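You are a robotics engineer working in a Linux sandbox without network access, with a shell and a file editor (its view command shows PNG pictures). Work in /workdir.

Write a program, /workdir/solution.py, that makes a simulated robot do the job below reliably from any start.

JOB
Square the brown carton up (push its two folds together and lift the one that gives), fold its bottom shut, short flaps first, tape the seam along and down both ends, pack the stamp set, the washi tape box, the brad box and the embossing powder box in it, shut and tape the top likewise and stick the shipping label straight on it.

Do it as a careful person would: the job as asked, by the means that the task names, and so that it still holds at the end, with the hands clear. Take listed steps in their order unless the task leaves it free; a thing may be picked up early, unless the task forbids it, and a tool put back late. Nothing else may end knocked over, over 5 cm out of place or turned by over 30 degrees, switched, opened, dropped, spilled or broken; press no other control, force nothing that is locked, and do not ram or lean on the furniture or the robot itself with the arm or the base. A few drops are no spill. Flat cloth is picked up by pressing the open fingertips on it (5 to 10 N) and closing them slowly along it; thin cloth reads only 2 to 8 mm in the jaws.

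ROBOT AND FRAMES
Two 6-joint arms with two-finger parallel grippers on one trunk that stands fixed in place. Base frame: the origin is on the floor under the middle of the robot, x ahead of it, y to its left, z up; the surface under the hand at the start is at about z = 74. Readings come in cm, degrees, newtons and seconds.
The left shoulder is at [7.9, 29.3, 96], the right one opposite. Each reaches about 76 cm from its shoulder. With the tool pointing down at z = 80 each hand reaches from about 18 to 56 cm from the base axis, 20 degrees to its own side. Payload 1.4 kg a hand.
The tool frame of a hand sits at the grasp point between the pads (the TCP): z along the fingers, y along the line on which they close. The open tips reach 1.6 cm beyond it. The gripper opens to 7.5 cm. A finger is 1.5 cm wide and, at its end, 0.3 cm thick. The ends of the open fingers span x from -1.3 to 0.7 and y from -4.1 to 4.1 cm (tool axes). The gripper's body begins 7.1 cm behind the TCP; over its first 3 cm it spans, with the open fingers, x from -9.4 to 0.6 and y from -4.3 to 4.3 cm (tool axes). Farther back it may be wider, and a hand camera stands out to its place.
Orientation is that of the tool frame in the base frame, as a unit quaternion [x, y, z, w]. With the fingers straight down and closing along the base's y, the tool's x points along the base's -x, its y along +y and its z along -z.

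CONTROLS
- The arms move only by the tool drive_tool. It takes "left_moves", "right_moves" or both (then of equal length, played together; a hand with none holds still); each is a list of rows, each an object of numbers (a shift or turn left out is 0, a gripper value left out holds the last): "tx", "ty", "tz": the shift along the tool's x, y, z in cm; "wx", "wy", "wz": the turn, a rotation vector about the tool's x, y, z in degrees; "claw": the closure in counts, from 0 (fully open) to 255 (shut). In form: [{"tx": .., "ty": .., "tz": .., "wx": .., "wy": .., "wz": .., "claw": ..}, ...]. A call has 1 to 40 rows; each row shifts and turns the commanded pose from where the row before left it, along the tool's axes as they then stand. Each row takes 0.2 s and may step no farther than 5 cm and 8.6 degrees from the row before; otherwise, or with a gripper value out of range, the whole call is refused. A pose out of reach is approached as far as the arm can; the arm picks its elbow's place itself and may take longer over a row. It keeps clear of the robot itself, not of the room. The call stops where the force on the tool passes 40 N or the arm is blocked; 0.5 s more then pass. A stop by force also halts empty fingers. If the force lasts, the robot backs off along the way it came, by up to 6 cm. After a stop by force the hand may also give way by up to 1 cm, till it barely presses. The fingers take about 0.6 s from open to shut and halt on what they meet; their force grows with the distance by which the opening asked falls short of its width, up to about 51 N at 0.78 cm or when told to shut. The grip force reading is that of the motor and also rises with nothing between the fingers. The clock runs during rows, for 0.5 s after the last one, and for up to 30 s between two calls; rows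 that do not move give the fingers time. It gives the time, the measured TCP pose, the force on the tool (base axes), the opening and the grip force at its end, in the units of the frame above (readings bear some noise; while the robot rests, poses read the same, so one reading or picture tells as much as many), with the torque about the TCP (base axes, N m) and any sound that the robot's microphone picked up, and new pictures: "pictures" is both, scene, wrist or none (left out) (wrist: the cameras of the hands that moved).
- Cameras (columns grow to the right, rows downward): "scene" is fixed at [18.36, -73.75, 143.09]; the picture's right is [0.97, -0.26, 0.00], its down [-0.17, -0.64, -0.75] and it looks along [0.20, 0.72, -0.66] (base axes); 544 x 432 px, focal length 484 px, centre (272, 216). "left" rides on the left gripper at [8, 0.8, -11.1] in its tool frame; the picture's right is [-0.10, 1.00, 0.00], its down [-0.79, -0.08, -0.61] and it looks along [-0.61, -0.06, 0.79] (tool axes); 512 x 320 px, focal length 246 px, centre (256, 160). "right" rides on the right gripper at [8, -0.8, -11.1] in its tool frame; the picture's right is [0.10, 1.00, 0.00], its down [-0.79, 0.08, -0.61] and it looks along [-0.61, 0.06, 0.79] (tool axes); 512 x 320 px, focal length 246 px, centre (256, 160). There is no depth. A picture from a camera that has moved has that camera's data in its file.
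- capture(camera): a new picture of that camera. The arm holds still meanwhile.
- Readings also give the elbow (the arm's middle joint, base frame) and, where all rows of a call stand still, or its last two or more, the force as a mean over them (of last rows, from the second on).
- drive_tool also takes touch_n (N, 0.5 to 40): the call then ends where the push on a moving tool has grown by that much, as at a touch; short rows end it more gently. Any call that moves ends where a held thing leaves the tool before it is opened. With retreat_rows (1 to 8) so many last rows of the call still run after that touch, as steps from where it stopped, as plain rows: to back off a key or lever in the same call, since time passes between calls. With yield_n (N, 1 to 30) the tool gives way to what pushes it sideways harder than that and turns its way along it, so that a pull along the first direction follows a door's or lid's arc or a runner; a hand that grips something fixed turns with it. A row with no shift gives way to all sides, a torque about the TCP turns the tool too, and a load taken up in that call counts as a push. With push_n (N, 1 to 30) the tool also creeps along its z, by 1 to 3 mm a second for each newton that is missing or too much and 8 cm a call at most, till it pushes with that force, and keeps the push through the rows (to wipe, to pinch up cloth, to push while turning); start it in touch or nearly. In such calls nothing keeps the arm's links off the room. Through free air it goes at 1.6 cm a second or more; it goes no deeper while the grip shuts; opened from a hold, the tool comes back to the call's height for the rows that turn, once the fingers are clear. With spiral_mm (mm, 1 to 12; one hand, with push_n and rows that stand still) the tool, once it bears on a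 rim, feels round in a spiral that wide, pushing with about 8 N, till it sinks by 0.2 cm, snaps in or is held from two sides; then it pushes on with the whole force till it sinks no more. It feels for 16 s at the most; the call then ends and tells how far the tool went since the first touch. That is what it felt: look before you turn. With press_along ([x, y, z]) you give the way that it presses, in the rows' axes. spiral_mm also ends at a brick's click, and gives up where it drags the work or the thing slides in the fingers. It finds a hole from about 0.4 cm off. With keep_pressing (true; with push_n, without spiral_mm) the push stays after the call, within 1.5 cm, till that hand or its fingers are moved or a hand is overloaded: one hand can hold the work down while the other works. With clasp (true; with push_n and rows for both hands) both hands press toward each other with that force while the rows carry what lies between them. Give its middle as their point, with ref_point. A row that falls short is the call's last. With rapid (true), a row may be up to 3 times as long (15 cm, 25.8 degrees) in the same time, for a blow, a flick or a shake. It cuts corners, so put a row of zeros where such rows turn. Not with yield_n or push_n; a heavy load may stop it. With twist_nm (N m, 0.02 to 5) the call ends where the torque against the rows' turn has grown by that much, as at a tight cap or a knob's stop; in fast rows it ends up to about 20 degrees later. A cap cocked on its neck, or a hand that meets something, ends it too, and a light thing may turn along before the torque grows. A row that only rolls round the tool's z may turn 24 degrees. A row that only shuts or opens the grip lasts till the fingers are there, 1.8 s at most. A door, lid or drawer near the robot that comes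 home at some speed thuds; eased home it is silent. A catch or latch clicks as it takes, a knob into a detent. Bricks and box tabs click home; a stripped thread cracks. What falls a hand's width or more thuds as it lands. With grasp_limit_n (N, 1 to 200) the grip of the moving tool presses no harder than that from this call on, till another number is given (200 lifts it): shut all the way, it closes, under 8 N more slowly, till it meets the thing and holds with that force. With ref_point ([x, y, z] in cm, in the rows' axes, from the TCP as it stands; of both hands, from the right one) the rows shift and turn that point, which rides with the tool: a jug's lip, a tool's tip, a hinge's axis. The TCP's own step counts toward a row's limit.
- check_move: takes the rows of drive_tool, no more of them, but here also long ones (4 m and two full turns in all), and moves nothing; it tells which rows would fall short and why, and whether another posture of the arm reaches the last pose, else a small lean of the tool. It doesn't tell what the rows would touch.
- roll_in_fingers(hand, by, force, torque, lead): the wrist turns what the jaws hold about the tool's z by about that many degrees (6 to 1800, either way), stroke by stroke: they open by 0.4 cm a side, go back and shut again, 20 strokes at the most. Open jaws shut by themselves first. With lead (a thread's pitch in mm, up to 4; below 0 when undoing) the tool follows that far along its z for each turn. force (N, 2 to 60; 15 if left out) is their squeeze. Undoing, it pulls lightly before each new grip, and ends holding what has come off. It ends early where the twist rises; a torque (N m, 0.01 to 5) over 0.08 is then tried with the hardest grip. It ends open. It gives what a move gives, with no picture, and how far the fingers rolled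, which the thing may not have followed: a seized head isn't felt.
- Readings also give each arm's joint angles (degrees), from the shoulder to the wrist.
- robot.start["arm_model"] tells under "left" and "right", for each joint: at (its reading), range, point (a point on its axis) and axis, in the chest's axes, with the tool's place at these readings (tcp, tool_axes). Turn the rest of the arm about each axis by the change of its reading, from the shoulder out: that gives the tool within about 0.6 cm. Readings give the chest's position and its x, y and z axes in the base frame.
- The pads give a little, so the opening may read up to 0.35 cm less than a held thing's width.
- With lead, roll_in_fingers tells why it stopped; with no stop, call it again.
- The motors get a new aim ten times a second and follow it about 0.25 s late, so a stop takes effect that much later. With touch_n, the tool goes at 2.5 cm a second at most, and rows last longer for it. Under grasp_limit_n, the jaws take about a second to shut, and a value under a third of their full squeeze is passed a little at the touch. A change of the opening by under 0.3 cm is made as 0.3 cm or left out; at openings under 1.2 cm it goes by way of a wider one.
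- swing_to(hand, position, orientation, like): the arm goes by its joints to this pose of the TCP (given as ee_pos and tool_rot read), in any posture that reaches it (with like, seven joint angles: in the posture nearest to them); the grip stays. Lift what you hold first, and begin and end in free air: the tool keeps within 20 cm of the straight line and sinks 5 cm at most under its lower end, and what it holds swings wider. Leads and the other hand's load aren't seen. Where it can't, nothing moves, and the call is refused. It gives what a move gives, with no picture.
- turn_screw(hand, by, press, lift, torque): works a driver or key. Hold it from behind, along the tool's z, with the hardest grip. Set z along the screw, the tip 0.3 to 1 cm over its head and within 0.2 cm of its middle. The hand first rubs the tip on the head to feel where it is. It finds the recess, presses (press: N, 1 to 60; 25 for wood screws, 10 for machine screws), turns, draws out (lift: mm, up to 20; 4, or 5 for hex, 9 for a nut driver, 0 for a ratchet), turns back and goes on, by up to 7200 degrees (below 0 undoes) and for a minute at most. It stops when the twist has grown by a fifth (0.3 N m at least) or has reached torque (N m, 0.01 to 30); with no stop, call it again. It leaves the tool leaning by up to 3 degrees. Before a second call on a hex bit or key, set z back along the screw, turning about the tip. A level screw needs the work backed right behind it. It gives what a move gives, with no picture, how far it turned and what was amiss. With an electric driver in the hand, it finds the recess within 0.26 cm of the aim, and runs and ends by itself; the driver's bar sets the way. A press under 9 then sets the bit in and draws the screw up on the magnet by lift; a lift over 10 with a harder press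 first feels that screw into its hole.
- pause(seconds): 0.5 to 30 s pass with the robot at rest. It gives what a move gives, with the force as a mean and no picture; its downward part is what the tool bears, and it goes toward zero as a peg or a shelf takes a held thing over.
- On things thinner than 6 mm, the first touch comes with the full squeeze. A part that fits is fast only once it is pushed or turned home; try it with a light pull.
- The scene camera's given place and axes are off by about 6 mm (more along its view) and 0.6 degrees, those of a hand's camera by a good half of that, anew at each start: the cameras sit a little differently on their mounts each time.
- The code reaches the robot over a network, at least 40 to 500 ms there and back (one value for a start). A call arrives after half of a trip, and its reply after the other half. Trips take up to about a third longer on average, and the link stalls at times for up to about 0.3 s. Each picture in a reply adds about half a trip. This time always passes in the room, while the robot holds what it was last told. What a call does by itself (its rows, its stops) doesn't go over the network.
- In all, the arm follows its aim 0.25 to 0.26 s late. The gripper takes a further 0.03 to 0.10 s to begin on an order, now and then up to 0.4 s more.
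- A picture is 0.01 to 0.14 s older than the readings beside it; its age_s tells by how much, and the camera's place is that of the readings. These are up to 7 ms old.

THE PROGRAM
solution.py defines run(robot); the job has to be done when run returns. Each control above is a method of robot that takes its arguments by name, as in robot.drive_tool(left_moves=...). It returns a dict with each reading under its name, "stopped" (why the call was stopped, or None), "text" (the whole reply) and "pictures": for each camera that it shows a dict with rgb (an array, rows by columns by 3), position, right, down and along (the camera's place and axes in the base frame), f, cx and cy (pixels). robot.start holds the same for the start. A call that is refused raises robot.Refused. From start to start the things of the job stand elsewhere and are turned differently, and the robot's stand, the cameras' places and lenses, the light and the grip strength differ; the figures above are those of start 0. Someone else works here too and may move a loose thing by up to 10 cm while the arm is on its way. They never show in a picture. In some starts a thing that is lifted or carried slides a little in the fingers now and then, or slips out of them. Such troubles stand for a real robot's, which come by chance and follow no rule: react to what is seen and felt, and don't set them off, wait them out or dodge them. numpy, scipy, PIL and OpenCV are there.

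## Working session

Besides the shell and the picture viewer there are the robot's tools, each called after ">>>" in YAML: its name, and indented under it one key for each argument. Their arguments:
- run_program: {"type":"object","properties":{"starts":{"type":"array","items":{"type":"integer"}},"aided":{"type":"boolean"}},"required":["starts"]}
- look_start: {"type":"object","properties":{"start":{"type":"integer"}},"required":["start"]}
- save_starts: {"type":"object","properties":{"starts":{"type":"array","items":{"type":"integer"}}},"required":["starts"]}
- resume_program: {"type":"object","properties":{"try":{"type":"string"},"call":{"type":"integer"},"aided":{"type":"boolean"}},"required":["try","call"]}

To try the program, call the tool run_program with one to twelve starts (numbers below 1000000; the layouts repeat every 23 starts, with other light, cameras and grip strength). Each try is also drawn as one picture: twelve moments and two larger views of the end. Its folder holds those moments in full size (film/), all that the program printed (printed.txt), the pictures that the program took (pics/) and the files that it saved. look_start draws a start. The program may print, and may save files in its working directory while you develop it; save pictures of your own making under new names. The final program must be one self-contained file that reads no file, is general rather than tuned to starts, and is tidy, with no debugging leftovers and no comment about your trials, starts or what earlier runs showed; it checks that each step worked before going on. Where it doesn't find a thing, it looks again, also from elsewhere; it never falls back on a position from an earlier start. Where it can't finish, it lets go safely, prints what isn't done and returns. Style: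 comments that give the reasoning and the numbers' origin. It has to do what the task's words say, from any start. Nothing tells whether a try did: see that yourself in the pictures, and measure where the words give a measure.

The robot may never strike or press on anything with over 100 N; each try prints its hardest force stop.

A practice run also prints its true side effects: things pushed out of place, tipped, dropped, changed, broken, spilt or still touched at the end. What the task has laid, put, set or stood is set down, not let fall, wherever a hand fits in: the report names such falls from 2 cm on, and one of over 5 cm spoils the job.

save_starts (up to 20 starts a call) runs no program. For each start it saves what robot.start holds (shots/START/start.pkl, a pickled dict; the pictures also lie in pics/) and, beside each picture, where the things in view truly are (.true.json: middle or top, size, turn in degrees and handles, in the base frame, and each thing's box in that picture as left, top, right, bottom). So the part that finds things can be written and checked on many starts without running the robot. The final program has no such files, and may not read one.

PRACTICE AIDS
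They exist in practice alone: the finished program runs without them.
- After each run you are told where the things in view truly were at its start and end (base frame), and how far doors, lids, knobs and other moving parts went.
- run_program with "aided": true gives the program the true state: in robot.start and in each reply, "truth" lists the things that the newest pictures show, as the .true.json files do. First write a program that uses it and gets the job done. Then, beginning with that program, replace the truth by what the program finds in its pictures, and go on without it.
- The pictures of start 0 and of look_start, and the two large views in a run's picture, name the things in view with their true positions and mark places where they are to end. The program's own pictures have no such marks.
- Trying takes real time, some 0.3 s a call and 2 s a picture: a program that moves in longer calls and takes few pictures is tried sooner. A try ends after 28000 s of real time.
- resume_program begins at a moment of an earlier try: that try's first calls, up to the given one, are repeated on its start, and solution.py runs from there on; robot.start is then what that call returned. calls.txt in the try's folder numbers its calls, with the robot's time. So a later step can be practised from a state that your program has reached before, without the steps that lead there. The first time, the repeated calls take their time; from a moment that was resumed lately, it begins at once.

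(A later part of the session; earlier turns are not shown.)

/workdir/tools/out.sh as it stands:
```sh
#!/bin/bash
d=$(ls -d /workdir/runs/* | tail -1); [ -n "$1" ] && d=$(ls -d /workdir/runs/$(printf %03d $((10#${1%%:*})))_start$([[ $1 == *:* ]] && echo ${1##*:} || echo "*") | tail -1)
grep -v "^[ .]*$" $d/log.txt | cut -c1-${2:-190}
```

```bash
cd /workdir && cat src/e_bench.py
```

```text
# --------------------------------------------------------------- the workplace

CAMERA, CAMERA_RAY = V(8, 0, -11.1), unit(V(-0.37, 0, 0.976))  # the ray passes clear of the shut fingers
SPOTS = np.array([(x, y, TABLE + 2) for x in range(22, 72, 4) for y in range(-58, 30, 4)], float)  # the hands' reach
# How far each part of the calibration may be off, from the robot's description.
ARM_SPREAD = V(1, 1.5, 1.5, 4, 2, 2, 1, 1.5, 0.5, 2, 0.5, 0.7, 0.2, 0.2, 0.2, 0.2, 0.2, 0.1)
SCENE_SPREAD = V(0.5, 0.5, 0.5, 0.8, 0.8, 0.8)


def in_view(aim, points):
    """Which points a hand's camera would show, well inside the picture and beside the shut fingers."""
    p, R = aim.pose()
    d = ((points - p) @ R - CAMERA) @ frame(V(-0.61, 0, 0.79), Y)
    u, v = 246 * d[:, :2].T / np.maximum(d[:, 2], 1)
    return (np.abs(u) < 230) & (-140 < v) & (v < 90) & (np.abs(u) > 48 + 0.8 * v) & (d[:, 2] < 62)


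def showing(views, points, count):
    """So many of the views, those that have the most of the points in them."""
    return sorted(views, key=lambda view: -view.sees(view.project(points)).sum())[:count]


class SceneCamera:
    side = "scene"

    def __init__(self):
        self.error = np.zeros(6)


class Bench(Body):
    """The robot together with what it knows of the table and the things on it."""

    def __init__(self, robot):
        super().__init__(robot)
        self.scene, self.things, self.carton = SceneCamera(), make_things(), None
        self.gun, self.label = self.things["tape gun"], self.things["label"]
        self.table = Box((75, 0, TABLE - 5), np.eye(3), (120, 200, 10))
        self.near_edge, self.fixtures = None, []
        self.watched = []  # pictures of the carton taken since it was last touched
        self.doubts = []  # the other shapes in which a step that went wrong may have left it
        self.put_back = None  # how to get rid of what a hand holds
        self.rng = np.random.default_rng(1)
        self.parking = {arm: self.parking_place(arm, robot.start["pictures"]["scene"]["position"]) for arm in self.arms}

    def obstacles(self, *but):
        solids = [thing for thing in (*self.things.values(), self.carton) if thing and thing.p is not None]
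        return [self.table] + self.fixtures + [box for thing in solids if thing not in but for box in thing.boxes()]

    def go(self, aims, claws=None, but=(), pace=1.0):
        """Through free air; an idle other arm that is in the way is parked."""
        try:
            self.travel(aims, self.obstacles(*but), claws, pace)
        except NoWay:
            idle = [arm for arm in self.arms if arm not in aims and not arm.aim.push.any() and not len(arm.cargo)]
            for arm in idle or aims:
                self.travel({arm: self.parking[arm]}, self.obstacles(*but), pace=pace)
            self.travel(aims, self.obstacles(*but), claws, pace)

    def park(self, *arms, claws=None):
        self.go({arm: self.parking[arm] for arm in arms}, claws)

    def parking_place(self, arm, eye):
        """A place beside the table's middle where the arm hides little from the scene camera."""
        rays = np.linspace(eye, SPOTS[SPOTS[:, 1] > -45], 40)

        def hides(aim):
            balls = arm.balls(arm.joints(aim)[0])[-34:]
            return (cdist(rays.reshape(-1, 3), balls[:, :3]) < balls[:, 3] + 1.5).reshape(40, -1).any(0).sum()

        turns = [Rz(arm.sign * angle) for angle in range(15, 130, 15)]
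        return min((Aim(shoulder(arm.sign) + R @ V(23, 0, -2), R @ DOWN) for R in turns), key=hides)

    def look(self, *cameras):
        return [View(self.robot.capture(camera=c.side)["pictures"][c.side], c, self.arms) for c in cameras]

    def viewpoints(self, arm, target, near, far, lean, count, toward=-Z):
        """Reachable free aims from which the hand's camera sees the target, with their joint angles."""
        boxes, found, carton = self.obstacles(), [], self.carton
        aimed_at = [carton] if carton and Box(carton.p, carton.R, (WIDTH, LENGTH, HEIGHT)).distance(target) < 2.5 else []
        blinds = [box for box in self.obstacles(*aimed_at) if box.distance(target) > 2]
        to_ray, other = frame(CAMERA_RAY, X).T, self.other(arm).balls(cargo=NOTHING)
        for _ in range(60 * count):
            ray = unit(toward + lean * np.cross(toward, self.rng.normal(size=3)))
            eye = target - self.rng.uniform(near, far) * ray
            aim = Aim(eye, frame(ray, self.rng.normal(size=3)) @ to_ray, CAMERA)
            if arm.margin(aim) > 8:
                q, line = arm.joints(aim)[0], np.c_[np.linspace(target, eye, 30), np.zeros(30)]
                if self.room({arm: q}, boxes) > 4.5 and min(clearance(line, blinds) - 1, separation(line, other) - 3) > 0:
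                    found.append((aim, q))
                    if len(found) == count:
                        break
        return found

    def peer(self, arm, points, near=30, far=48, toward=-Z, lean=0.4):
        """A picture of as many of the points as can be, from a viewpoint that is quick to reach."""
        choice = self.viewpoints(arm, points.mean(0), near, far, lean, 30, toward)
        if not choice:
            return []
        self.go({arm: max(choice, key=lambda c: 400 * in_view(c[0], points).mean() - norm(c[1] - arm.q))[0]})
        return self.look(arm)

    def scan(self):
        """Pictures that go over the whole table, piece by piece."""
        left = SPOTS
        for _ in range(8):
            choice = [(in_view(aim, left), arm, aim) for spot in self.rng.choice(left, 6) for arm in self.arms
                      if arm.sign * spot[1] > -18 for aim, _ in self.viewpoints(arm, spot, 36, 56, 0.4, 4)]
            if not choice or len(left) < 8:
                return
            seen, arm, aim = max(choice, key=lambda c: c[0].sum())
            self.go({arm: aim})
            yield self.look(arm)
            self.park(arm)
            left = left[~seen]

    # ------------------------------------------------------------ calibration

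    def adjust(self, views, within):
        """Fit both arms, the cameras and the things' places to all the pictures at once."""
        things = list(self.things.values())
        owners = [*self.arms, self.scene]
        sights = [(k, *sight) for k, thing in enumerate(things) for sight in sights_of(thing, views, within)]
        spread = np.r_[ARM_SPREAD, ARM_SPREAD, SCENE_SPREAD]

        def misfits(x):
            errors = dict(zip(owners, np.split(x[:42], [18, 36])))
            eyes = {view: view.pose(errors[view.owner]) for view in views}
            poses = [thing.on_table(y) for thing, y in zip(things, x[42:].reshape(-1, 3))]
            off = [s.misfit(poses[k][0] + points @ poses[k][1].T, eyes[s.view]) for k, s, points in sights]
            return np.concatenate(off + [2 * x[:42] / spread])  # the spokes of a patch err together

        x = np.concatenate([owner.error for owner in owners] + [thing.place() for thing in things])
        x = least_squares(misfits, x, ftol=1e-4, max_nfev=25).x
        for owner, error in zip(owners, np.split(x[:42], [18, 36])):
            owner.error = error
        for thing, y in zip(things, x[42:].reshape(-1, 3)):
            thing.p, thing.R = thing.on_table(y)
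        for view in views:
            view.update()
        for arm in self.arms:
            arm.aim = Aim(*arm.pose(), at=O)
        return {owner: sum(agreement([(s, points)], things[k].p, things[k].R) for k, s, points in sights
                           if s.view.owner is owner) for owner in owners}

    def discover(self, views):
        """A first place for each thing not yet found, from whichever single picture shows it best."""
        for thing in self.things.values():
            if thing.p is None:
                tries = [locate(thing, [view], self.plausible(thing)) for view in views]
                share, x = max(tries, key=lambda t: t[0])
                if share > 0.6 * len(thing.parts):
                    thing.p, thing.R = thing.on_table(x)

    def plausible(self, thing):
        """The test of a spot: within the arms' reach, and not on the gun, whose tape is orange too."""
        def test(spot):
            gun = thing is not self.gun and self.gun.p is not None and self.gun.boxes()
            side = 72 if thing.p is None else 95  # once found, a thing may roll off when it slips
            return 14 < spot[0] < 95 and abs(spot[1]) < side and not (gun and clearance(V(*spot, 0)[None], gun) < 2)
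        return test

    def survey(self):
        """Find everything, and learn where the hands truly are: their readings are some cm off."""
        # Until the things are found, the table's far part and a layer on all of it count as taken.
        self.fixtures = [Box((80, 0, 85), np.eye(3), (40, 200, 36)), Box((75, 0, 79), np.eye(3), (120, 200, 6))]
        views = [View(self.robot.start["pictures"][c.side], c, self.arms) for c in (self.scene, *self.arms)]
        self.park(*self.arms, claws=dict.fromkeys(self.arms, 0))
        views += self.look(self.scene)
        for more in itertools.chain([[]], self.scan()):
            views += more
            self.discover(views)
            if all(thing.p is not None for thing in self.things.values()):
                break
        self.park(*self.arms)
        missing = [thing.name for thing in self.things.values() if thing.p is None]
        if missing:
            raise Trouble("cannot see the " + " or the ".join(missing))
        self.adjust(views, 9)
        marks = np.array([thing.p for thing in self.things.values()])
        for arm in self.arms:
            points = [c for c in self.viewpoints(arm, marks[:4].mean(0), 28, 55, 0.55, 200) if in_view(c[0], marks).sum() > 2]
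            if arm is self.right:
                points += self.viewpoints(arm, self.gun.p, 30, 45, 0.4, 6)
            chosen = [(None, arm.q)]
            while len(chosen) < 13:  # postures as unlike as can be, the wrist's roll counting less
                chosen.append(max(points, key=lambda a: min(norm((a[1] - q) * V(1, 1, 1, 1, 1.3, 0.5)) for _, q in chosen)))
            chosen.pop(0)
            while chosen:
                aim, _ = chosen.pop(int(np.argmin([norm(q - arm.q) for _, q in chosen])))
                self.go({arm: aim})
                views += self.look(arm)
            self.park(arm)
        self.adjust(views, 8)
        if min(self.adjust(views, 2.5)[arm] for arm in self.arms) < 15:
            raise Trouble("the hand cameras do not agree on where the things are")
        self.find_near_edge(views)
        self.find_flat_carton(views)
        self.find_leaflet(views)

    def find_flat_carton(self, views):
        """It lies with its bottom flaps toward the robot, somewhere between the arms."""
        flat = Carton(O, Ry(-90), 2).placed((42, -18), 0)
        flat = match_carton(flat, showing(views, flat.balls()[:, :3], 5), 22, 45)[0]
        self.carton, _, share = match_carton(flat, showing(views, flat.balls()[:, :3], 5), 2, 6)
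        if share < 0.25:
            self.carton = flat
            self.watch_carton(*self.arms)

    def find_near_edge(self, views):
        """The table's edge is the strongest line across, short of all that stands on it."""
        nearest = min(box.corners()[:, 0].min() for thing in self.things.values() for box in thing.boxes())
        xs = np.arange(nearest - 12, nearest, 0.2)
        lines = np.array([cut_up(V(x, -40, TABLE), 52 * Y) for x in xs])
        scores = sum(view.along(view.ridges(4), lines)[0].sum(1) for view in showing(views, lines[:, :, 0], 8))
        self.near_edge = xs[np.argmax(scores)] if scores.max() > 30 else nearest - 1

    def find_leaflet(self, views):
        """An A3 sheet leans on a stand behind the carton; if it is not made out, the far part stays taken."""
        foot, across, up = V(62, -18, TABLE), 42 * Y, V(14.6, 0, 26.5)
        a = foot - across / 2
        pieces = np.array(cut_up(a, across) + cut_up(a + up, across) + cut_up(a, up) + cut_up(a + across, up))
        views = showing(views, pieces[:, 0], 6)
        shift, angle, score, count = match_edges(views, [pieces] * len(views), foot, 20, 6)
        self.note("leaflet", foot + shift, angle, score / max(count, 40))
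        self.fixtures = self.fixtures[:1]
        if score > 0.25 * max(count, 40):
            self.fixtures = [Box(foot + shift + Rz(angle) @ (share * up + 10 * X), Rz(angle), (21, 43, 3.4))
                             for share in np.linspace(0.06, 0.95, 8)]

    # ------------------------------------------------------------- looking again

    def update(self, thing, views, radii=(4, 16, 200)):
        """Take the thing's place from the pictures, if they show it."""
        test = self.plausible(thing)
        for radius in radii:
            share, x = locate(thing, views, lambda spot: test(spot) and norm((spot - thing.p)[:2]) < radius + 4)
            if share > 0.55 * len(thing.parts):
                thing.p, thing.R = thing.on_table(x)
                return True
        return False

    def follow_things(self, views):
        """Whatever is no longer where it was may have been moved by some cm."""
        for thing in self.things.values():
            if thing.p is not None and thing is not self.label and not sights_of(thing, views, 1.5):
                if self.update(thing, views, [12]):
                    self.note("followed", thing, thing.place())

    def watch(self, thing, arm):
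        """Look at a thing from near by, from more sides if its faces are in shadow, and then all over the table."""
        views = []
        for more in itertools.chain((self.peer(arm, thing.p[None], 24, 38, lean=lean) for lean in (0.4, 0.15, 0.5)), self.scan()):
            views = views[-1:] + more
            if self.update(thing, views + self.look(self.scene)):
                return
        raise Trouble("cannot find the " + thing.name)

    def confirm(self, thing, arm):
        """A last look with the hand that is about to take it, which also cancels that hand's own error."""
        sights = sights_of(thing, self.look(arm), 2)
        x = fit_pose(sights, thing.on_table, thing.place(), V(1, 1, 4))
        self.note("confirm", thing, x - thing.place(), agreement(sights, *thing.on_table(x)))
        if agreement(sights, *thing.on_table(x)) < 0.25:
            raise Trouble("the %s is not where it was" % thing.name)
        thing.p, thing.R = thing.on_table(x)

    def watch_carton(self, *arms, views=()):
        """Look at the carton with the scene camera and these hands, till its place and its flaps are sure."""
        for attempt in range(4):
            if attempt or not views:
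                views = sum((self.peer(arm, self.carton.corners(), 30 + 4 * attempt, 48) for arm in arms), [])
            views = views + self.look(self.scene)
            near = match_carton(self.carton, views, 2, 8)
            wide = max((match_carton(shape, views, 13 + 3 * attempt, 40) for shape in (self.carton, *self.doubts)),
                       key=lambda fit: fit[1])
            carton, _, share = match_shear(wide if wide[1] > 1.15 * near[1] else near, views)
            self.note("watch", carton, share, carton.flaps[0])
            if share > 0.24 - 0.02 * attempt:
                self.carton, self.doubts, self.watched = carton, [], views
                self.follow_things(views)
                return views
        raise Trouble("cannot make out the carton")

    def know_carton(self):
        """The pictures of the carton as it stands now."""
        return self.watched or self.watch_carton(*self.arms)

    def check_carton(self):
        """A last look from the hands' places before they touch it: someone may have moved it."""
        views = self.look(self.scene, *self.arms)
        near, wide = (match_carton(self.carton, views, *span) for span in ((0.9, 3), (11, 24)))
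        self.note("check", near[0], near[2], wide[1] / near[1])
        if wide[2] > 0.2 and wide[1] > 1.35 * near[1]:
            raise Trouble("the carton is not where it was")

    def note(self, *a):
        pass

    # ------------------------------------------------------------------ planning

    def rate(self, arm, aims, boxes, touched=(), width=0):
        """Above 0 if the aims are in reach and clear of the boxes, up to 4 if amply so.

        Only the fingertips may come near the `touched` boxes.
        """
        margin, gap = min(arm.margin(aim) for aim in aims), 2.0
        if margin < 2:
            return margin - 12
        for aim in aims:
            q = arm.joints(aim)[0]
            balls, guarded = arm.balls(q, width), arm.balls(arm.command(q, aim), width, False)
            gap = min(gap, clearance(balls, boxes) - 0.3, clearance(balls[TIP_BALLS:], touched) * 2,
                      clearance(np.vstack([balls, guarded]), STAND) - 0.6)
            if gap < -1:
                break
        return max(gap, -9) + np.clip(12 * gap, 0, min(margin - 2, 12)) / 6

    def apart(self, aims, widths=None):
        """The gap between the arms at these aims, and at the commands for them, which the robot's guard goes by."""
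        places = {arm: arm.joints(aim)[0] for arm, aim in aims.items()}
        commands = {arm: arm.command(places[arm], aim) for arm, aim in aims.items()}
        widths = widths or dict.fromkeys(aims, 0)
        return min(self.room(places, [], widths),
                   separation(*(arm.balls(q, widths[arm], False, NOTHING) for arm, q in commands.items())))

    def seize(self, arm, thing, aim, opening, width):
        """Grip a thing that is so wide; aim(place) is where the hand goes for it."""
        self.go({arm: backed(aim(thing.place()), 10)}, {arm: opening})
        self.confirm(thing, arm)
        self.move({arm: backed(aim(thing.place()), 3)})
        self.settle(arm)
        self.move({arm: aim(thing.place())}, step=1)
        self.settle(arm)
        self.grip({arm: 0})
        self.note("seize", thing, arm.width, arm.point() - arm.aim.p)
        if not width - 0.7 < arm.width < width + 0.5:
            self.let_go(arm, opening)
            raise Trouble("missed the " + thing.name)

    def let_go(self, arm, opening):
        arm.load, arm.cargo, self.put_back = None, NOTHING, None
        self.grip({arm: opening})
        self.move({arm: backed(arm.aim, 6)})

    def cramped(self, arm):
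        return min(clearance(arm.balls(), self.obstacles()), self.room({arm: arm.q}, [])) < 2.5

    def back_off(self, arm):
        """Draw the hand out into free air, by the way that has the most room."""
        def rate(aim):
            rating = self.rate(arm, [aim], self.obstacles(), (), arm.width)
            return min(rating, self.room({arm: arm.joints(aim)[0]}, [])) if rating > -9 else rating

        for _ in range(3):
            if not self.cramped(arm):
                return
            p, R = arm.pose()
            ways = [back * R[:, 2] + up * Z for back, up in ((-5, 3), (-5, 0), (0, 5), (-2, 2), (-2, 0))]
            ways += [up * Z + 4 * side for up in (2, 0) for side in (arm.sign * Y, X, -X)]
            with contextlib.suppress(Stopped):
                self.move({arm: max((Aim(p + way, R, O) for way in ways), key=rate)}, step=1.2)

    def recover(self):
        """After a step went wrong: hands clear and empty, and nothing about the carton taken for granted."""
        self.watched = []
        with contextlib.suppress(Stopped):  # both at once: a push that is left alone would shear or shift the carton
            self.move({arm: Aim(*arm.pose(), O) for arm in self.arms})
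        for arm in self.arms:
            self.back_off(arm)
            if arm.adrift:
                self.realign(arm)
        if self.put_back:
            self.put_back()
        self.park(*self.arms)


def backed(aim, by):
    """The aim drawn back along the fingers."""
    return aim.moved(-by * aim.R[:, 2])


@contextlib.contextmanager
def as_if_holding(arm, load, cargo):
    before, (arm.load, arm.cargo) = (arm.load, arm.cargo), (load, cargo)
    yield
    arm.load, arm.cargo = before


def best(options, rate, enough=3.6):
    """The first option that rates well enough, else the best one; with its rating."""
    found = (None, -math.inf)
    for option in options:
        rating = rate(option)
        if rating > found[1]:
            found = (option, rating)
        if rating >= enough:
            break
    return found
```

```bash
cd /workdir && for s in 20 21 22 23 26 27 29 31 32 35 36 38; do echo "== $s"; tools/out.sh 121:$s 170 | grep "Trying again"; done
```

```text
== 20
Trying again: a short flap has not been folded
Trying again: a short flap has not been folded
Trying again: missed the washi tape box
== 21
Trying again: the flaps jam
Trying again: stopped in row 16 (left hand): the arm was blocked (hand on something outside); the commanded pose is now the measured one
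== 22
Trying again: stopped in row 16 (left hand): the arm was blocked (hand on something outside); the commanded pose is now the measured one
Trying again: stopped in row 16 (left hand): the arm was blocked (hand on something outside); the commanded pose is now the measured one
Trying again: stopped in row 16 (left hand): the arm was blocked (hand on something outside); the commanded pose is now the measured one
Trying again: stopped in row 16 (left hand): the arm was blocked (hand on something outside); the commanded pose is now the measured one
Trying again: stopped in row 16 (left hand): the arm was blocked (hand on something outside); the commanded pose is now the measured one
== 23
Trying again: missed the stamp set
== 26
Trying again: the tape did not stick all the way
Trying again: no place for the carton where the hands have room
Trying again: no place for the carton where the hands have room
Trying again: no place for the carton where the hands have room
Trying again: the brad box is out of reach
== 27
Trying again: stopped in row 15 (left hand): the arm was blocked (hand on something outside); the commanded pose is now the measured one
Trying again: stopped in row 13 (left hand): the arm was blocked (hand on something outside); the commanded pose is now the measured one
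Trying again: stopped in row 13 (left hand): the arm was blocked (hand on something outside); the commanded pose is now the measured one
== 29
Trying again: cannot see the washi tape box
== 31
Trying again: the flaps jam
Trying again: stopped in row 11 (right hand): the arm was blocked; the commanded pose is now the measured one
Trying again: stopped in row 3 (right hand): the arm was blocked; the commanded pose is now the measured one
Trying again: stopped in row 3 (right hand): the arm was blocked; the commanded pose is now the measured one
Trying again: stopped in row 3 (right hand): the arm was blocked; the commanded pose is now the measured one
Trying again: stopped in row 3 (right hand): the arm was blocked; the commanded pose is now the measured one
== 32
Trying again: there is a gap in the tape
Trying again: missed the washi tape box
Trying again: the embossing powder box is not where it was
== 35
Trying again: a short flap has not been folded
== 36
== 38
Trying again: stopped in row 9 (right hand): the arm was blocked; the commanded pose is now the measured one
Trying again: no place for the carton where the hands have room
Trying again: no place for the carton where the hands have room
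Trying again: the brad box is out of reach
Trying again: no place for the carton where the hands have room
Trying again: the brad box is out of reach
```

```bash
cd /workdir && tools/out.sh 121:22 200 | sed -n '/MARK shut2/,$p' | head -60; echo; tools/out.sh 121:27 200 | grep -B6 "Trying again"
```

```text
   real 205 s cpu 49 MARK shut2 789 t 1520.5
#789 bring -1.9 C(44.0,-20.0,42.0 s90) 2.1 
#794 check C(39.6,-13.5,15.1 s90) 0.3 0.95 
#797 clamp 20.9 ((38 15) (24 30)) [-0.2 -0.1 0.2] [0.1 -0.2 -0.5] 
#798 carried true(43.8,-20.1,79.7,42.0) s91 b:90/90/90/90 t:95/88/53/53
#799 carried true(43.6,-20.1,79.0,41.4) s91 b:90/90/90/90 t:95/88/53/53
#806 watch C(43.6,-20.4,41.6 s90) 0.26 [51.0 99.0 54.0 87.0] true(43.6,-20.2,79.0,41.6) s91 b:90/90/90/90 t:95/88/53/53
#811 confirm tape  [-0.1 0.1 0.7] 0.9 
#819 seize tape  2.2 [0.1 0.0 0.0] 
#827 watch C(43.4,-19.9,41.3 s90) 0.3 [51.0 99.0 54.0 87.0] true(43.6,-20.2,79.0,41.6) s91 b:90/90/90/90 t:95/88/53/53
#827 gun 0.75 2.1 3 lateral error 0.15
#831 check C(43.4,-20.3,41.2 s90) 0.32 1 
#832 press [0.1 0.5 0.5] 
   >>#837 ['heard: rip']
#837 roll (-11.5 -5.6 20 4) [0.5 -12.4 -6.0] 
   >>#838 ['heard: snap, rip']
#838 roll (-12.4 -3.2 20 6.0 -1) [0.1 -12.6 -3.5] 
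   >>#839 ['heard: rip']
#839 roll (-12.4 -0.5 20 4 -1) [0.1 -12.5 -0.7] 
#840 roll (-12.4 0.2 20 3 -0.5) [-0.2 -11.7 0.4] 
#841 roll (-12.4 0.8 20 3 -0.5) [-0.7 -8.9 1.6] 
   >>#842 ['heard: rip']
#842 roll (-8.9 1.9 20 0.5 6) [-0.2 -7.5 1.5] 
   >>#843 ['heard: rip']
#843 roll (-7 1.5 15 1 6) [0.4 -6.1 1.4] 
   >>#844 ['heard: rip']
#844 roll (-3.5 1.4 5 1 6) [0.2 -2.4 1.5] 
#845 press [0.0 0.1 -0.7] 
   >>#847 ['heard: rip', 'stopped in row 16 (left hand): the arm was blocked (hand on something outside); the commanded pose is now the measured one']
Trying again: stopped in row 16 (left hand): the arm was blocked (hand on something outside); the commanded pose is now the measured one
   >>#853 ['heard: snap']
#863 watch C(43.3,-20.5,41.1 s90) 0.26 [90.0 99.0 90.0 87.0] true(43.6,-20.2,79.0,41.8) s91 b:90/90/90/90 t:95/91/90/90
#868 confirm tape  [-0.0 0.3 0.4] 0.88 
#877 seize tape  2.2 [-0.1 0.1 -0.1] 
#885 watch C(43.0,-20.1,41.3 s90) 0.24 [90.0 99.0 90.0 87.0] true(43.6,-20.2,79.0,41.8) s91 b:90/90/90/90 t:95/91/90/90
#885 gun -1.1 2.3 3 lateral error -0.59
#889 check C(43.6,-20.8,39.1 s90) 0.31 0.94 
#890 press [0.1 1.7 0.3] 
   >>#896 ['heard: rip']
#896 roll (-11.5 -5.6 20 4) [1.1 -12.8 -5.7] 
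   >>#897 ['heard: snap, rip']
#897 roll (-12.8 -3.2 20 6.0 -1) [0.5 -13.2 -2.8] 
   >>#898 ['heard: rip']
#898 roll (-12.8 -0.5 20 4 -1) [-0.6 -8.7 1.6] 
#899 roll (-12.8 0.2 20 3 -0.5) [-0.1 -8.7 2.5] 
   >>#900 ['heard: rip']
#900 roll (-8.7 1.9 20 0.5 6) [-0.5 -7.8 1.4] 
   >>#901 ['heard: rip']
#901 roll (-7 1.4 15 1 6) [-0.2 -5.7 1.4] 
   >>#902 ['heard: rip']
#902 roll (-3.5 1.4 5 1 6) [-0.0 -1.7 1.4] 
#903 press [0.3 0.1 -0.7] 
   >>#905 ['heard: rip', 'stopped in row 16 (left hand): the arm was blocked (hand on something outside); the commanded pose is now the measured one']
Trying again: stopped in row 16 (left hand): the arm was blocked (hand on something outside); the commanded pose is now the measured one
   >>#911 ['heard: snap']
#921 watch C(43.7,-20.9,41.4 s90) 0.3 [90.0 99.0 90.0 87.0] true(44.0,-20.6,79.0,42.2) s91 b:90/90/90/90 t:95/92/90/90
#927 stage [53.9 -48.2 28.5] [53.3 -49.3 35.5] 3.5 
#929 confirm tape  [-0.0 0.2 -0.1] 1.5 
#938 seize tape  2.2 [-0.1 0.4 -0.3] 
#947 confirm tape  [-0.2 -0.0 0.1] 0.85 

#283 seize tape  2.2 [0.3 -0.4 0.1] 
#289 watch C(47.8,-22.2,33.6 s90) 0.36 [51.0 96.0 54.0 99.0] true(47.9,-22.4,85.9,33.8) s90 b:95/99/53/53 t:0/-0/-0/1
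#289 followed stamp [49.8 0.3 -84.4] 
#289 gun 0 0.62 2 lateral error -0.11
#293 check C(47.9,-22.7,34.3 s90) 0.36 1.0 
   >>#294 ['stopped in row 15 (left hand): the arm was blocked (hand on something outside); the commanded pose is now the measured one']
Trying again: stopped in row 15 (left hand): the arm was blocked (hand on something outside); the commanded pose is now the measured one
--
#475 followed brad  [60.1 -2.7 -40.9] 
   real 284 s cpu 50 MARK over 475 t 994.9
#475 bring 0.1 C(46.0,-26.0,15.0 s90) 2.1 
#480 check C(53.2,-16.8,2.4 s90) 0.32 0.94 
#485 clamp 20.6 ((38 15) (38 30)) [0.1 -0.1 0.3] [0.1 0.1 -1.3] 
   >>#486 ['stopped in row 13 (left hand): the arm was blocked (hand on something outside); the commanded pose is now the measured one']
Trying again: stopped in row 13 (left hand): the arm was blocked (hand on something outside); the commanded pose is now the measured one
--
#937 seize tape  2.2 [0.2 -0.2 0.2] 
   real 14 s cpu 1 MARK restored 947 t 1863.8
#947 bring -10.8 C(46.0,-14.0,25.0 s90) 3 
#951 check C(50.8,-23.8,38.4 s90) 0.3 1.0 
#955 clamp 20.9 ((38 15) (24 60)) [-0.1 0.3 0.1] [0.0 0.2 -0.5] 
   >>#956 ['stopped in row 13 (left hand): the arm was blocked (hand on something outside); the commanded pose is now the measured one']
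Trying again: stopped in row 13 (left hand): the arm was blocked (hand on something outside); the commanded pose is now the measured one
```

```bash
cd /workdir && cat tools/lib.py; cat tools/pics.py; ls runs/121_start22; sed -n '840,850p' runs/121_start22/calls.txt | cut -c1-400
```

```text
import glob,pickle,os,json
_s=''.join(open(f).read() for f in sorted(glob.glob('/workdir/src/[a-z]_*.py')))+open('/workdir/src/dev.py').read()
exec(compile(_s.replace("LOG = open('log.txt', 'w', buffering=1)",'LOG=None'),'sol','exec'))
CAL13 = dict(left=[-0.01, -0.3, 1.18, 4.31, -0.23, -1.44, 0.42, -1.06, 0.0, 2.13, -0.26, -0.65, 0.01, 0.31, -0.09, -0.12, 0.24, -0.33],
 right=[-0.67, 1.7, 0.36, -6.15, -0.88, 1.88, -0.19, -2.0, -0.01, -3.01, -0.25, -0.1, 0.25, -0.13, -0.06, -0.1, 0.18, 0.11])
def arms(cal=None,n=13):
    st=pickle.load(open(f'/workdir/shots/{n}/start.pkl','rb')); A=[Arm(s,st) for s in SIDES]
    if cal:
        for a in A: a.error=V(*cal[a.side])
    return A
class Cam:
    def __init__(s): s.error=np.zeros(6)
def logviews(run,A,cam=None,start='*'):
    cam=cam or Cam()
    for e in pickle.load(open(glob.glob(f'/workdir/runs/{int(run):03d}_start{start}/log.pkl')[0],'rb')):
        for a in A: a.read(e['last'])
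        for k,p in e['pictures'].items():
            v=View(dict(p,rgb=cv2.imdecode(p['rgb'],1)),dict(left=A[0],right=A[1],scene=cam)[k],A); v.n,v.cam,v.truth=e['n'],k,{t['name']:t for t in e['truth'] or []}
            yield v
def draw(v,pieces=(),things=(),s=1.0,text=''):
    im=v.rgb[...,::-1].copy(); im[v.hidden>0]=im[v.hidden>0]//2+np.array([60,0,0],'u1')
    im=cv2.resize(im,None,fx=s,fy=s,interpolation=cv2.INTER_CUBIC if s>1 else cv2.INTER_AREA)
    P=lambda p: np.round(((v.project(p)+.5)*s-.5)*16).astype(int)
    for e in pieces: a,b=P(np.array([e[0]*.8+e[1]*.2,e[0]*.2+e[1]*.8])); cv2.line(im,tuple(a.tolist()),tuple(b.tolist()),(255,255,0),1,cv2.LINE_AA,4)
    for t in things:
        for c,pts in t.parts:
            if t.p is not None and v.depth(t.p)>5: cv2.polylines(im,[cv2.convexHull(P(t.p+pts@t.R.T).astype('i4'))],True,(255,255,0),1,cv2.LINE_AA,4)
    cv2.putText(im,text,(3,12),0,.42,(0,255,255),1); return im
def sheet(ims,cols=3,out='/workdir/v/a.png'):
    h=max(i.shape[0] for i in ims); w=max(i.shape[1] for i in ims); M=np.zeros(((len(ims)+cols-1)//cols*h,cols*w,3),'u1')
    for k,i in enumerate(ims): r,c=divmod(k,cols); M[r*h:r*h+i.shape[0],c*w:c*w+i.shape[1]]=i
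    cv2.imwrite(out,M)
def truecarton(T):
    """carton pose from truth (z = end of bottom flaps)"""
    c=lambda n:V(*T['brown carton '+n]['centre'])
    l,r=c('left wall'),c('right wall'); y=unit(l-r); z=V(*T['brown carton right wall']['axis']); z=unit(z)
    p=(l+r)/2
    if (c('left bottom flap')-p)@z<0: z=-z
    if y[1]<0: y=-y
    y=unit(y-(y@z)*z); return p,np.column_stack([np.cross(y,z),y,z])
class R0: pass
TN={'label':'shipping label','tape gun':'red tape gun'}
def bench(run,start):
    r=R0(); r.start=pickle.load(open(f'/workdir/shots/{int(start)%23}/start.pkl','rb')); b=Bench(r)
    vs=list(logviews(run,b.arms,b.scene,start)); T={}
    for v in vs: T.update(v.truth)
    return b,vs,T
def truthplace(t,T):
    u=T[TN.get(t.name,t.name)]; return V(*u['centre'][:2],u['yaw']+90*(t.name=='label'))
def gauge(b,T):
    P=np.array([t.place()[:2] for t in b.things.values()]); Q=np.array([truthplace(t,T)[:2] for t in b.things.values()])
    p,q=P-P.mean(0),Q-Q.mean(0); a=np.degrees(np.arctan2((p[:,0]*q[:,1]-p[:,1]*q[:,0]).sum(),(p*q).sum()))
    return (lambda x:Rz(a)@(x-V(*P.mean(0),0))+V(*Q.mean(0),0)),a
def load(run,mark,start='*'):
    exec(open('/workdir/exp/common.py').read(),globals())
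    d=pickle.loads(zlib.decompress(pickle.load(open(glob.glob(f'/workdir/runs/{int(run):03d}_start{start}/marks.pkl')[0],'rb'))[mark]))
    r=R0(); r.truth=d['truth']; r.n=d['n']
    return dec(d['state'],{},r)
exec(open('/workdir/exp/common.py').read())
# pics.py run cols scale call[:cam] ...   (pictures by call number from log.pkl)
import sys,glob,pickle,cv2,numpy as np
r=sys.argv[1].split(':'); L=pickle.load(open(glob.glob(f'/workdir/runs/{int(r[0]):03d}_start'+(r[1] if len(r)>1 else '*')+'/log.pkl')[0],'rb'))
cols=int(sys.argv[2]); s=float(sys.argv[3]); ims=[]
if len(sys.argv)==4: print(' '.join('%d%s'%(e['n'],k[0]) for e in L for k in e['pictures'])); sys.exit()
for a in sys.argv[4:]:
    n,*c=a.split(':'); lo,hi=(n.split('-')*2)[:2]
    for e in L:
        for k,p in e['pictures'].items():
            if int(lo)<=e['n']<=int(hi) and (not c or k[0] in c[0]):
                i=cv2.imdecode(p['rgb'],1)[...,::-1]; i=cv2.resize(i,None,fx=s,fy=s,interpolation=cv2.INTER_CUBIC if s>1 else cv2.INTER_AREA).copy()
                cv2.putText(i,'%d %s'%(e['n'],k),(3,12),0,.42,(0,255,255),1); ims.append(i)
h=max(i.shape[0] for i in ims); w=max(i.shape[1] for i in ims); M=np.zeros(((len(ims)+cols-1)//cols*h,cols*w,3),'u1')
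for k,i in enumerate(ims): r,c=divmod(k,cols); M[r*h:r*h+i.shape[0],c*w:c*w+i.shape[1]]=i
cv2.imwrite('/workdir/v/a.png',M)
calls.txt
film
film.png
log.pkl
log.txt
marks.pkl
pics
printed.txt
solution.py
840 1627.8 s drive_tool
841 1628.8 s drive_tool
842 1631.1 s drive_tool
843 1632.5 s drive_tool
844 1634.7 s drive_tool
845 1638.4 s drive_tool
846 1641.7 s drive_tool
847 1646.1 s drive_tool
848 1647.7 s drive_tool
849 1649.4 s drive_tool
850 1651.0 s drive_tool
```

```bash
cd /workdir && tools/out.sh 121:26 170 | sed -n '/MARK shut1/,$p' | grep -v "heard: rip'\]" | head -60; 
```

```text
   real 316 s cpu 47 MARK shut1 243 t 530.3
#243 bring -1.3 C(44.0,-18.0,35.0 s90) 2.9 
#248 check C(41.3,-10.2,16.4 s90) 0.24 0.98 
#250 clamp 20.5 ((38 15) (30 30)) [-0.3 -0.1 0.0] [-0.2 0.1 -0.3] 
#251 carried true(44.8,-18.2,87.0,34.0) s90 b:96/97/53/53 t:0/0/1/1
#252 carried true(44.6,-18.2,85.9,33.6) s90 b:96/97/53/53 t:0/0/1/1
#259 watch C(43.9,-18.2,34.1 s90) 0.3 [54.0 99.0 51.0 99.0] true(44.6,-18.2,85.9,33.6) s90 b:96/97/53/53 t:0/0/1/1
#264 confirm tape  [-0.1 0.1 0.5] 0.86 
#270 seize tape  2.2 [0.2 -0.0 0.0] 
#278 watch C(43.7,-17.6,33.5 s90) 0.33 [54.0 99.0 51.0 99.0] true(44.6,-18.2,85.9,33.6) s90 b:96/97/53/53 t:0/0/1/1
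#278 followed brad  [56.3 -2.2 -86.0] 
#278 gun -1.0 1.9 3 lateral error -0.13
#282 check C(44.2,-18.4,32.8 s90) 0.35 1.0 
#283 press [-0.1 0.1 -0.1] 
#287 roll (-11.5 -5.6 20 4) [0.2 -12.6 -6.1] 
#288 roll (-12.6 -3.2 20 6.0 -1) [-0.2 -12.7 -3.2] 
#289 roll (-12.6 -0.5 20 4 -1) [-0.1 -12.3 -0.3] 
#290 roll (-12.6 0.2 20 3 -0.5) [-0.4 -10.7 1.0] 
#291 roll (-11.9 0.8 20 3 -0.5) [-0.1 -8.0 2.2] 
#292 roll (-8.0 1.9 20 0.5 6) [-0.1 -7.5 1.3] 
#293 roll (-7 1.3 15 1 6) [0.1 -6.1 1.2] 
#294 roll (-3.5 1.2 5 1 6) [0.1 -2.8 1.2] 
#295 press [-0.6 -0.2 -0.5] 
#297 press [-0.8 0.5 -0.2] 
#298 roll (0 1.2 -5 1 6) [0.1 0.9 1.2] 
#299 roll (3 1.2 -15 1 6) [0.3 3.6 1.3] 
#300 roll (6 1.3 -33 1 6) [0.5 6.8 1.3] 
#301 roll (9.5 1.3 -55 1 6) [0.2 12.3 -2.0] 
#302 roll (10.0 -2.0 -55 0.5 3) [-0.1 11.3 -3.6] 
#303 roll (11.3 -4.5 -55 -1.5 0.5) [-0.5 11.0 -4.6] 
#304 roll (11.0 -5.1 -55 -1.5 0.5) [-0.1 11.0 -4.9] 
#305 roll (11.0 -3.2 -55 -6 1) [-3.4 5.4 -1.2] 
#305 heard (rip rip rip rip rip rip rip rip) 
#306 roll (11.0 -5.6 -55 -6 1) [-2.8 5.5 -3.3] 
   >>#307 ['heard: snap']
#307 roll (14.5 5 -22) [1.1 14.5 5.1] 
#308 press [-0.0 -0.1 -0.4] 
Trying again: the tape did not stick all the way
#322 watch C(45.2,-25.2,47.8 s90) 0.3 [90.0 99.0 90.0 99.0] true(46.0,-25.1,85.9,48.0) s90 b:97/97/91/91 t:0/1/-0/1
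#322 bring -37.5 C(38.0,-28.0,28.0 s90) -0.0041 
Trying again: no place for the carton where the hands have room
#327 pull brad  [55.7 -2.3 -87.2] ([-12.1 7.0 0.0] left (55 30 -90)) 0.52 
#330 confirm brad  [-0.1 0.0 0.7] 0.67 
#345 watch C(45.1,-24.9,47.7 s90) 0.26 [90.0 99.0 90.0 99.0] true(46.0,-25.1,85.9,48.0) s90 b:97/97/91/91 t:0/1/-0/1
#345 bring -37.3 C(38.0,-28.0,28.0 s90) -0.0041 
Trying again: no place for the carton where the hands have room
#350 pull brad  [44.2 4.6 -86.2] ([6.0 0.0 0.0] left (25 0 -90)) 0.34 
#353 confirm brad  [0.1 0.0 0.4] 0.64 
#369 watch C(45.2,-25.0,47.6 s90) 0.28 [90.0 99.0 90.0 99.0] true(46.0,-25.1,85.9,48.0) s90 b:97/97/91/91 t:0/1/-0/1
#369 bring -37.2 C(38.0,-28.0,28.0 s90) -0.0041 
Trying again: no place for the carton where the hands have room
#374 pull brad  [49.9 4.6 94.9] ([-6.0 0.0 0.0] left (25 0 -90)) -0.3 
Trying again: the brad box is out of reach
#381 watch C(45.2,-25.1,48.9 s90) 0.31 [90.0 99.0 90.0 99.0] true(46.0,-25.1,85.9,48.0) s90 b:97/97/91/91 t:0/1/-0/1
#381 bring -41.4 C(38.0,-28.0,28.0 s90) -0.0041 
ps
    t=time.time(); c=time.process_time(); b.retry(step,TIMES); b.done+=1; print('   real %.0f s cpu %.0f'%(time.time()-t,time.process_time()-c),end=' '); b.robot.mark(nam
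                                          ~~~~~~~^^^^^^^^^^^^
  File "solution.py", line 2600, in retry
    return step()
```

```bash
cd /workdir && sed -n '/def carry_path/,/def upend/p' src/f_carton.py; sed -n '/def make_room/,/^    def /p' src/*.py | head -40
```

```text
    def carry_path(start, goal, tumble):
        """The point between the fingertips, the yaw and the tumble on the way.

        To tumble, it is held off its middle toward the end that goes up, so that its weight turns it the right way.
        """
        a, b = heading(start.R), heading(goal.R)
        if not tumble:
            return [(start.p + share * (goal.p - start.p) + up * Z, a + share * (b - a), 0)
                    for share, up in ((0, 0), (0, 1), (0.33, 1), (0.67, 1), (1, 1), (1, 0.4), (1, 0))]
        first, last = start.p - OFF_MIDDLE * Rz(a)[:, 0], goal.p + OFF_MIDDLE * Z
        corners = (goal.corners() - last) @ Rz(b)
        edge = corners[np.argmin(corners @ Ry(WRIST_TURN - 90)[2])] * (1, 0, 1)
        landing = [(last + Rz(b) @ (edge - Ry(angle - 90) @ edge), b, angle) for angle in (WRIST_TURN, 68, 80, 90)]
        high = TABLE + norm(edge) + 0.8
        # It leaves the table slowly, when the hands have all but turned; else it would swing past upright.
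        return [(first, a, 0)] + [
            (V(*(first + share * (landing[0][0] - first))[:2], high - low), a + share * (b - a), turned * WRIST_TURN)
            for share, low, turned in ((0.05, 2.6, 0.35), (0.1, 0.9, 0.9), (0.3, 0, 1), (1, 0, 1))] + landing

    def plan_carry(self, start, goal, tumble):
        path, boxes, ways, ratings = self.carry_path(start, goal, tumble), self.obstacles(self.carton), {}, []
        shape = start.balls()
        shape[:, :3] = (shape[:, :3] - path[0][0]) @ Rz(path[0][1])
        swept = np.vstack([np.c_[p + shape[:, :3] @ (Rz(yaw) @ Ry(min(over + swing, tumble))).T, shape[:, 3]]
                           for p, yaw, over in path[1:-1] for swing in {0, tumble / 3}])
        ratings.append(4 * clearance(swept, boxes[1:] + STAND))
        pitches = (45, 35, 55, 25, 65) if tumble else (15, 0, 30, 45, -15, 60)
        for arm in self.arms:
            def rate(way):
                aims = [self.clamp_aim(arm, start, way, *key) for key in (path[-1] + (0, 7), path[0] + (2,), path[4], path[-1] + (2,))]
                rating = self.rate(arm, aims + [backed(aims[1], 5), backed(aims[3], 5)], boxes)
                if way[0] < 30:  # so upright a hand may bear on the carton with more than its fingertips
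                    return min(rating, 2, self.rate(arm, [self.clamp_aim(arm, start, way, *path[0])], (), start.boxes()))
                return rating

            if min(ratings) < 0:
                break
            ways[arm], rating = best(itertools.product((38, 30, 24), pitches), rate, 2.6)
            ratings.append(rating)
        return ways, min(ratings)

    def carry(self, goal, tumble=0):
        """Clamp the carton between the hands and set it down as the goal, tumbled about its length."""
        start = self.carton
        ways, rating = self.plan_carry(start, goal, tumble)
        if len(ways) < 2 or rating < -0.5:
            raise NoRoom("no room to take the carton between the hands")
        path, grip = self.carry_path(start, goal, tumble), 4.5 if start.is_tube() else 7

        def aim(arm, key, gap, force=0, down=0, back=0):
            aim = self.clamp_aim(arm, start, ways[arm], *key, gap, force, down)
            return backed(aim, back) if back else aim

        self.begin(aim, (path[0], 2, 0, 0, 5), (path[0], 2), (start, goal))
        self.move(self.both(aim, (path[0], 0), (path[0], 0, grip)), step=0.6)
        span = norm(self.left.point() - self.right.point())
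        self.note("clamp", span, list(ways.values()), *[arm.point() - arm.aim.p for arm in self.arms])
        if abs(span - 2 * END) > 2.5:
            raise Trouble("the hands did not meet the carton's ends")
        self.move(self.both(aim, *[(key, 0, grip) for key in path[1:5]]), step=1.2, swing=4)
        self.note("carried")
        self.move(self.both(aim, *[(key, 0, grip, 1) for key in path[5:]]), step=0.8)
        self.note("carried")
        self.move(self.both(aim, (path[-1], 0), (path[-1], 2.5)), step=0.6)
        self.carton = goal
        self.move(self.both(aim, (path[-1], 2.5, 0, 0, 5)))

    def bring(self, rate, yaws, near, enough=1):
        """Have the carton at a place that rates well for what comes next."""
        for _ in range(3):
            self.know_carton()
            here = rate(self.carton)
            if here > enough:
                return

            def worth(goal):
                rating = rate(goal)
                return min(rating, self.plan_carry(self.carton, goal, 0)[1] + 1) if rating > max(here, 0) else rating

            goal, rating = best(itertools.islice(self.places(self.carton, yaws, near), 250), worth, 2)
            self.note("bring", here, goal, rating)
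            if rating < max(here + 0.5, 0):
                break
            self.carry(goal)
        self.know_carton()
        if rate(self.carton) < -0.3:
            raise NoRoom("no place for the carton where the hands have room")

    def plan_tumble(self, carton, tries):
        goals = self.places(carton.moved(O, carton.R @ Ry(90)), (round(heading(carton.R)), -5), carton.p)
        return best(itertools.islice(goals, tries), lambda goal: self.plan_carry(carton, goal, 90)[1], 2)

    def upend(self):
    def make_room(self):
        """Slide the box that is nearest to the carton farther off."""
        balls = self.carton.balls()

        def gap(thing, place):
            return clearance(balls, [Box(*thing.on_table(place), thing.solids[0][1])])

        goods = [self.things[name] for name in GOODS if self.things[name].p is not None]
        if goods:
            thing = min(goods, key=lambda thing: gap(thing, thing.place()))
            self.watch(thing, self.left)
            self.pull(thing, lambda place: min(self.rate_spot(thing, place), (gap(thing, place) - gap(thing, thing.place())) / 3))

    def pull(self, thing, worth):
```

```bash
cd /workdir && tools/out.sh 121:38 170 | sed -n '/MARK shut1/,$p' | grep -v "heard: rip'\]" | sed -n '6,52p'; echo ======; tools/out.sh 121:31 170 | sed -n '/MARK shut1/,$p' | head -24
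```

```text
#262 carried true(44.8,-17.9,85.9,35.2) s87 b:96/98/53/53 t:1/-0/0/1
#269 watch C(43.7,-17.9,35.0 s90) 0.37 [51.0 90.0 54.0 105.0] true(44.9,-17.9,85.9,35.0) s87 b:96/98/53/53 t:1/-0/0/1
#274 confirm tape  [0.0 0.2 1.1] 0.94 
#280 seize tape  2.2 [0.1 0.0 -0.0] 
#288 watch C(43.6,-17.8,34.3 s90) 0.46 [51.0 90.0 54.0 105.0] true(44.9,-17.9,85.9,35.0) s87 b:96/98/53/53 t:1/-0/0/1
#288 gun -0.5 1.7 3 lateral error -0.22
#292 check C(43.8,-18.0,34.7 s90) 0.43 1 
#293 press [-0.1 0.1 0.4] 
#299 roll (-11.5 -5.6 20 4) [0.0 -12.4 -6.0] 
#300 roll (-12.4 -3.2 20 6.0 -1) [-0.1 -12.7 -3.3] 
#301 roll (-12.4 -0.5 20 4 -1) [-0.1 -12.4 -0.7] 
#302 roll (-12.4 0.2 20 3 -0.5) [-0.2 -11.7 0.5] 
#303 roll (-12.4 0.8 20 3 -0.5) [-0.8 -8.6 1.8] 
#304 roll (-8.6 1.9 20 0.5 6) [-0.1 -7.5 1.5] 
#305 roll (-7 1.5 15 1 6) [0.2 -6.0 1.4] 
#306 roll (-3.5 1.4 5 1 6) [0.3 -2.8 1.4] 
#307 press [-0.5 0.0 -0.6] 
#309 press [-0.6 0.4 0.5] 
#310 roll (0 1.4 -5 1 6) [0.3 0.7 1.5] 
#311 roll (3 1.5 -15 1 6) [0.3 3.6 1.5] 
#312 roll (6 1.5 -33 1 6) [0.3 6.8 1.5] 
#313 roll (9.5 1.5 -55 1 6) [0.3 11.7 -1.3] 
#314 roll (10.0 -1.3 -55 0.5 3) [-0.1 11.4 -2.8] 
#315 roll (11.4 -3.8 -55 -1.5 0.5) [-0.6 11.4 -4.0] 
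#316 roll (11.4 -3.2 -55 -6 1) [-3.5 6.0 -1.1] 
#316 heard (rip rip rip rip rip rip rip rip rip) 
#317 roll (11.4 -5.6 -55 -6 1) [-2.9 6.0 -3.1] 
   >>#318 ['heard: snap']
#318 roll (14.5 5 -22) [0.9 14.7 5.0] 
#319 press [-0.0 0.2 -0.4] 
   >>#322 ['stopped in row 9 (right hand): the arm was blocked; the commanded pose is now the measured one']
Trying again: stopped in row 9 (right hand): the arm was blocked; the commanded pose is now the measured one
#341 watch C(48.7,-20.6,51.7 s90) 0.36 [90.0 90.0 90.0 105.0] true(50.0,-20.3,85.9,51.8) s87 b:96/98/90/90 t:1/-0/-1/1
#341 bare [0.0 0.0 1.0] [21.8 22.2 22.0 23.3 22.5 22.3 22.0 21.8 21.6 21.3 21.3 22.2 21.3 21.4 21.0 21.8 21.6 21.3 21.8] 
#341 bare [0.0 1.0 0.0] [25.2 22.0 23.5 22.3] 
#341 bare [-0.0 -1.0 -0.0] [nan nan nan nan] 
   real 230 s cpu 30 MARK taped1 341 t 770.3
   real 0 s cpu 0 MARK flip 341 t 770.3
#341 bring -92.9 C(42.0,-28.0,-15.0 s90) -0.31 
Trying again: no place for the carton where the hands have room
#346 pull stamp [42.8 15.3 -70.1] ([8.7 5.0 0.0] left (25 0 90)) 1.7 
#349 confirm stamp [-0.1 0.1 0.8] 0.98 
#362 watch C(48.7,-20.4,51.3 s90) 0.4 [0.0 0.0 0.0 0.0] true(50.0,-20.3,85.9,51.8) s87 b:96/98/90/90 t:1/-0/-1/1
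#362 bring -91.0 C(42.0,-28.0,-15.0 s90) -0.31 
Trying again: no place for the carton where the hands have room
#367 pull brad  [66.2 6.9 -121.3] ([-5.2 3.0 0.0] left (40 0 -90)) -0.29 
Trying again: the brad box is out of reach
======
   real 578 s cpu 107 MARK shut1 329 t 686.5
#329 bring -0.86 C(44.0,-22.0,35.0 s90) 2.8 
#334 check C(40.4,-16.7,34.1 s90) 0.28 1.0 
#337 clamp 20.9 ((38 15) (30 45)) [-0.1 0.3 0.1] [-0.0 0.1 -0.4] 
#338 carried true(43.8,-21.8,86.9,34.2) s90 b:95/96/52/53 t:0/0/2/-0
#339 carried true(43.8,-21.8,85.9,33.8) s90 b:95/96/52/53 t:0/0/2/-0
#346 watch C(43.7,-22.0,33.7 s90) 0.42 [51.0 96.0 54.0 93.0] true(43.8,-21.8,85.9,33.8) s90 b:95/96/52/53 t:0/0/1/-0
#351 confirm tape  [0.1 -0.2 -0.4] 0.94 
#358 seize tape  2.2 [-0.1 0.1 -0.4] 
   >>#360 ['stopped in row 11 (right hand): the arm was blocked; the commanded pose is now the measured one']
Trying again: stopped in row 11 (right hand): the arm was blocked; the commanded pose is now the measured one
   >>#363 ['stopped in row 3 (right hand): the arm was blocked; the commanded pose is now the measured one']
Trying again: stopped in row 3 (right hand): the arm was blocked; the commanded pose is now the measured one
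   >>#366 ['stopped in row 3 (right hand): the arm was blocked; the commanded pose is now the measured one']
Trying again: stopped in row 3 (right hand): the arm was blocked; the commanded pose is now the measured one
   >>#369 ['stopped in row 3 (right hand): the arm was blocked; the commanded pose is now the measured one']
Trying again: stopped in row 3 (right hand): the arm was blocked; the commanded pose is now the measured one
   >>#372 ['stopped in row 3 (right hand): the arm was blocked; the commanded pose is now the measured one']
Trying again: stopped in row 3 (right hand): the arm was blocked; the commanded pose is now the measured one
   >>#375 ['stopped in row 3 (right hand): the arm was blocked; the commanded pose is now the measured one']
olution.py", line 1959, in lay_gun_down
    self.go({arm: up}, pace=0.7)
    ~~~~~~~^^^^^^^^^^^^^^^^^^^^^
  File "solution.py", line 1016, in go
```

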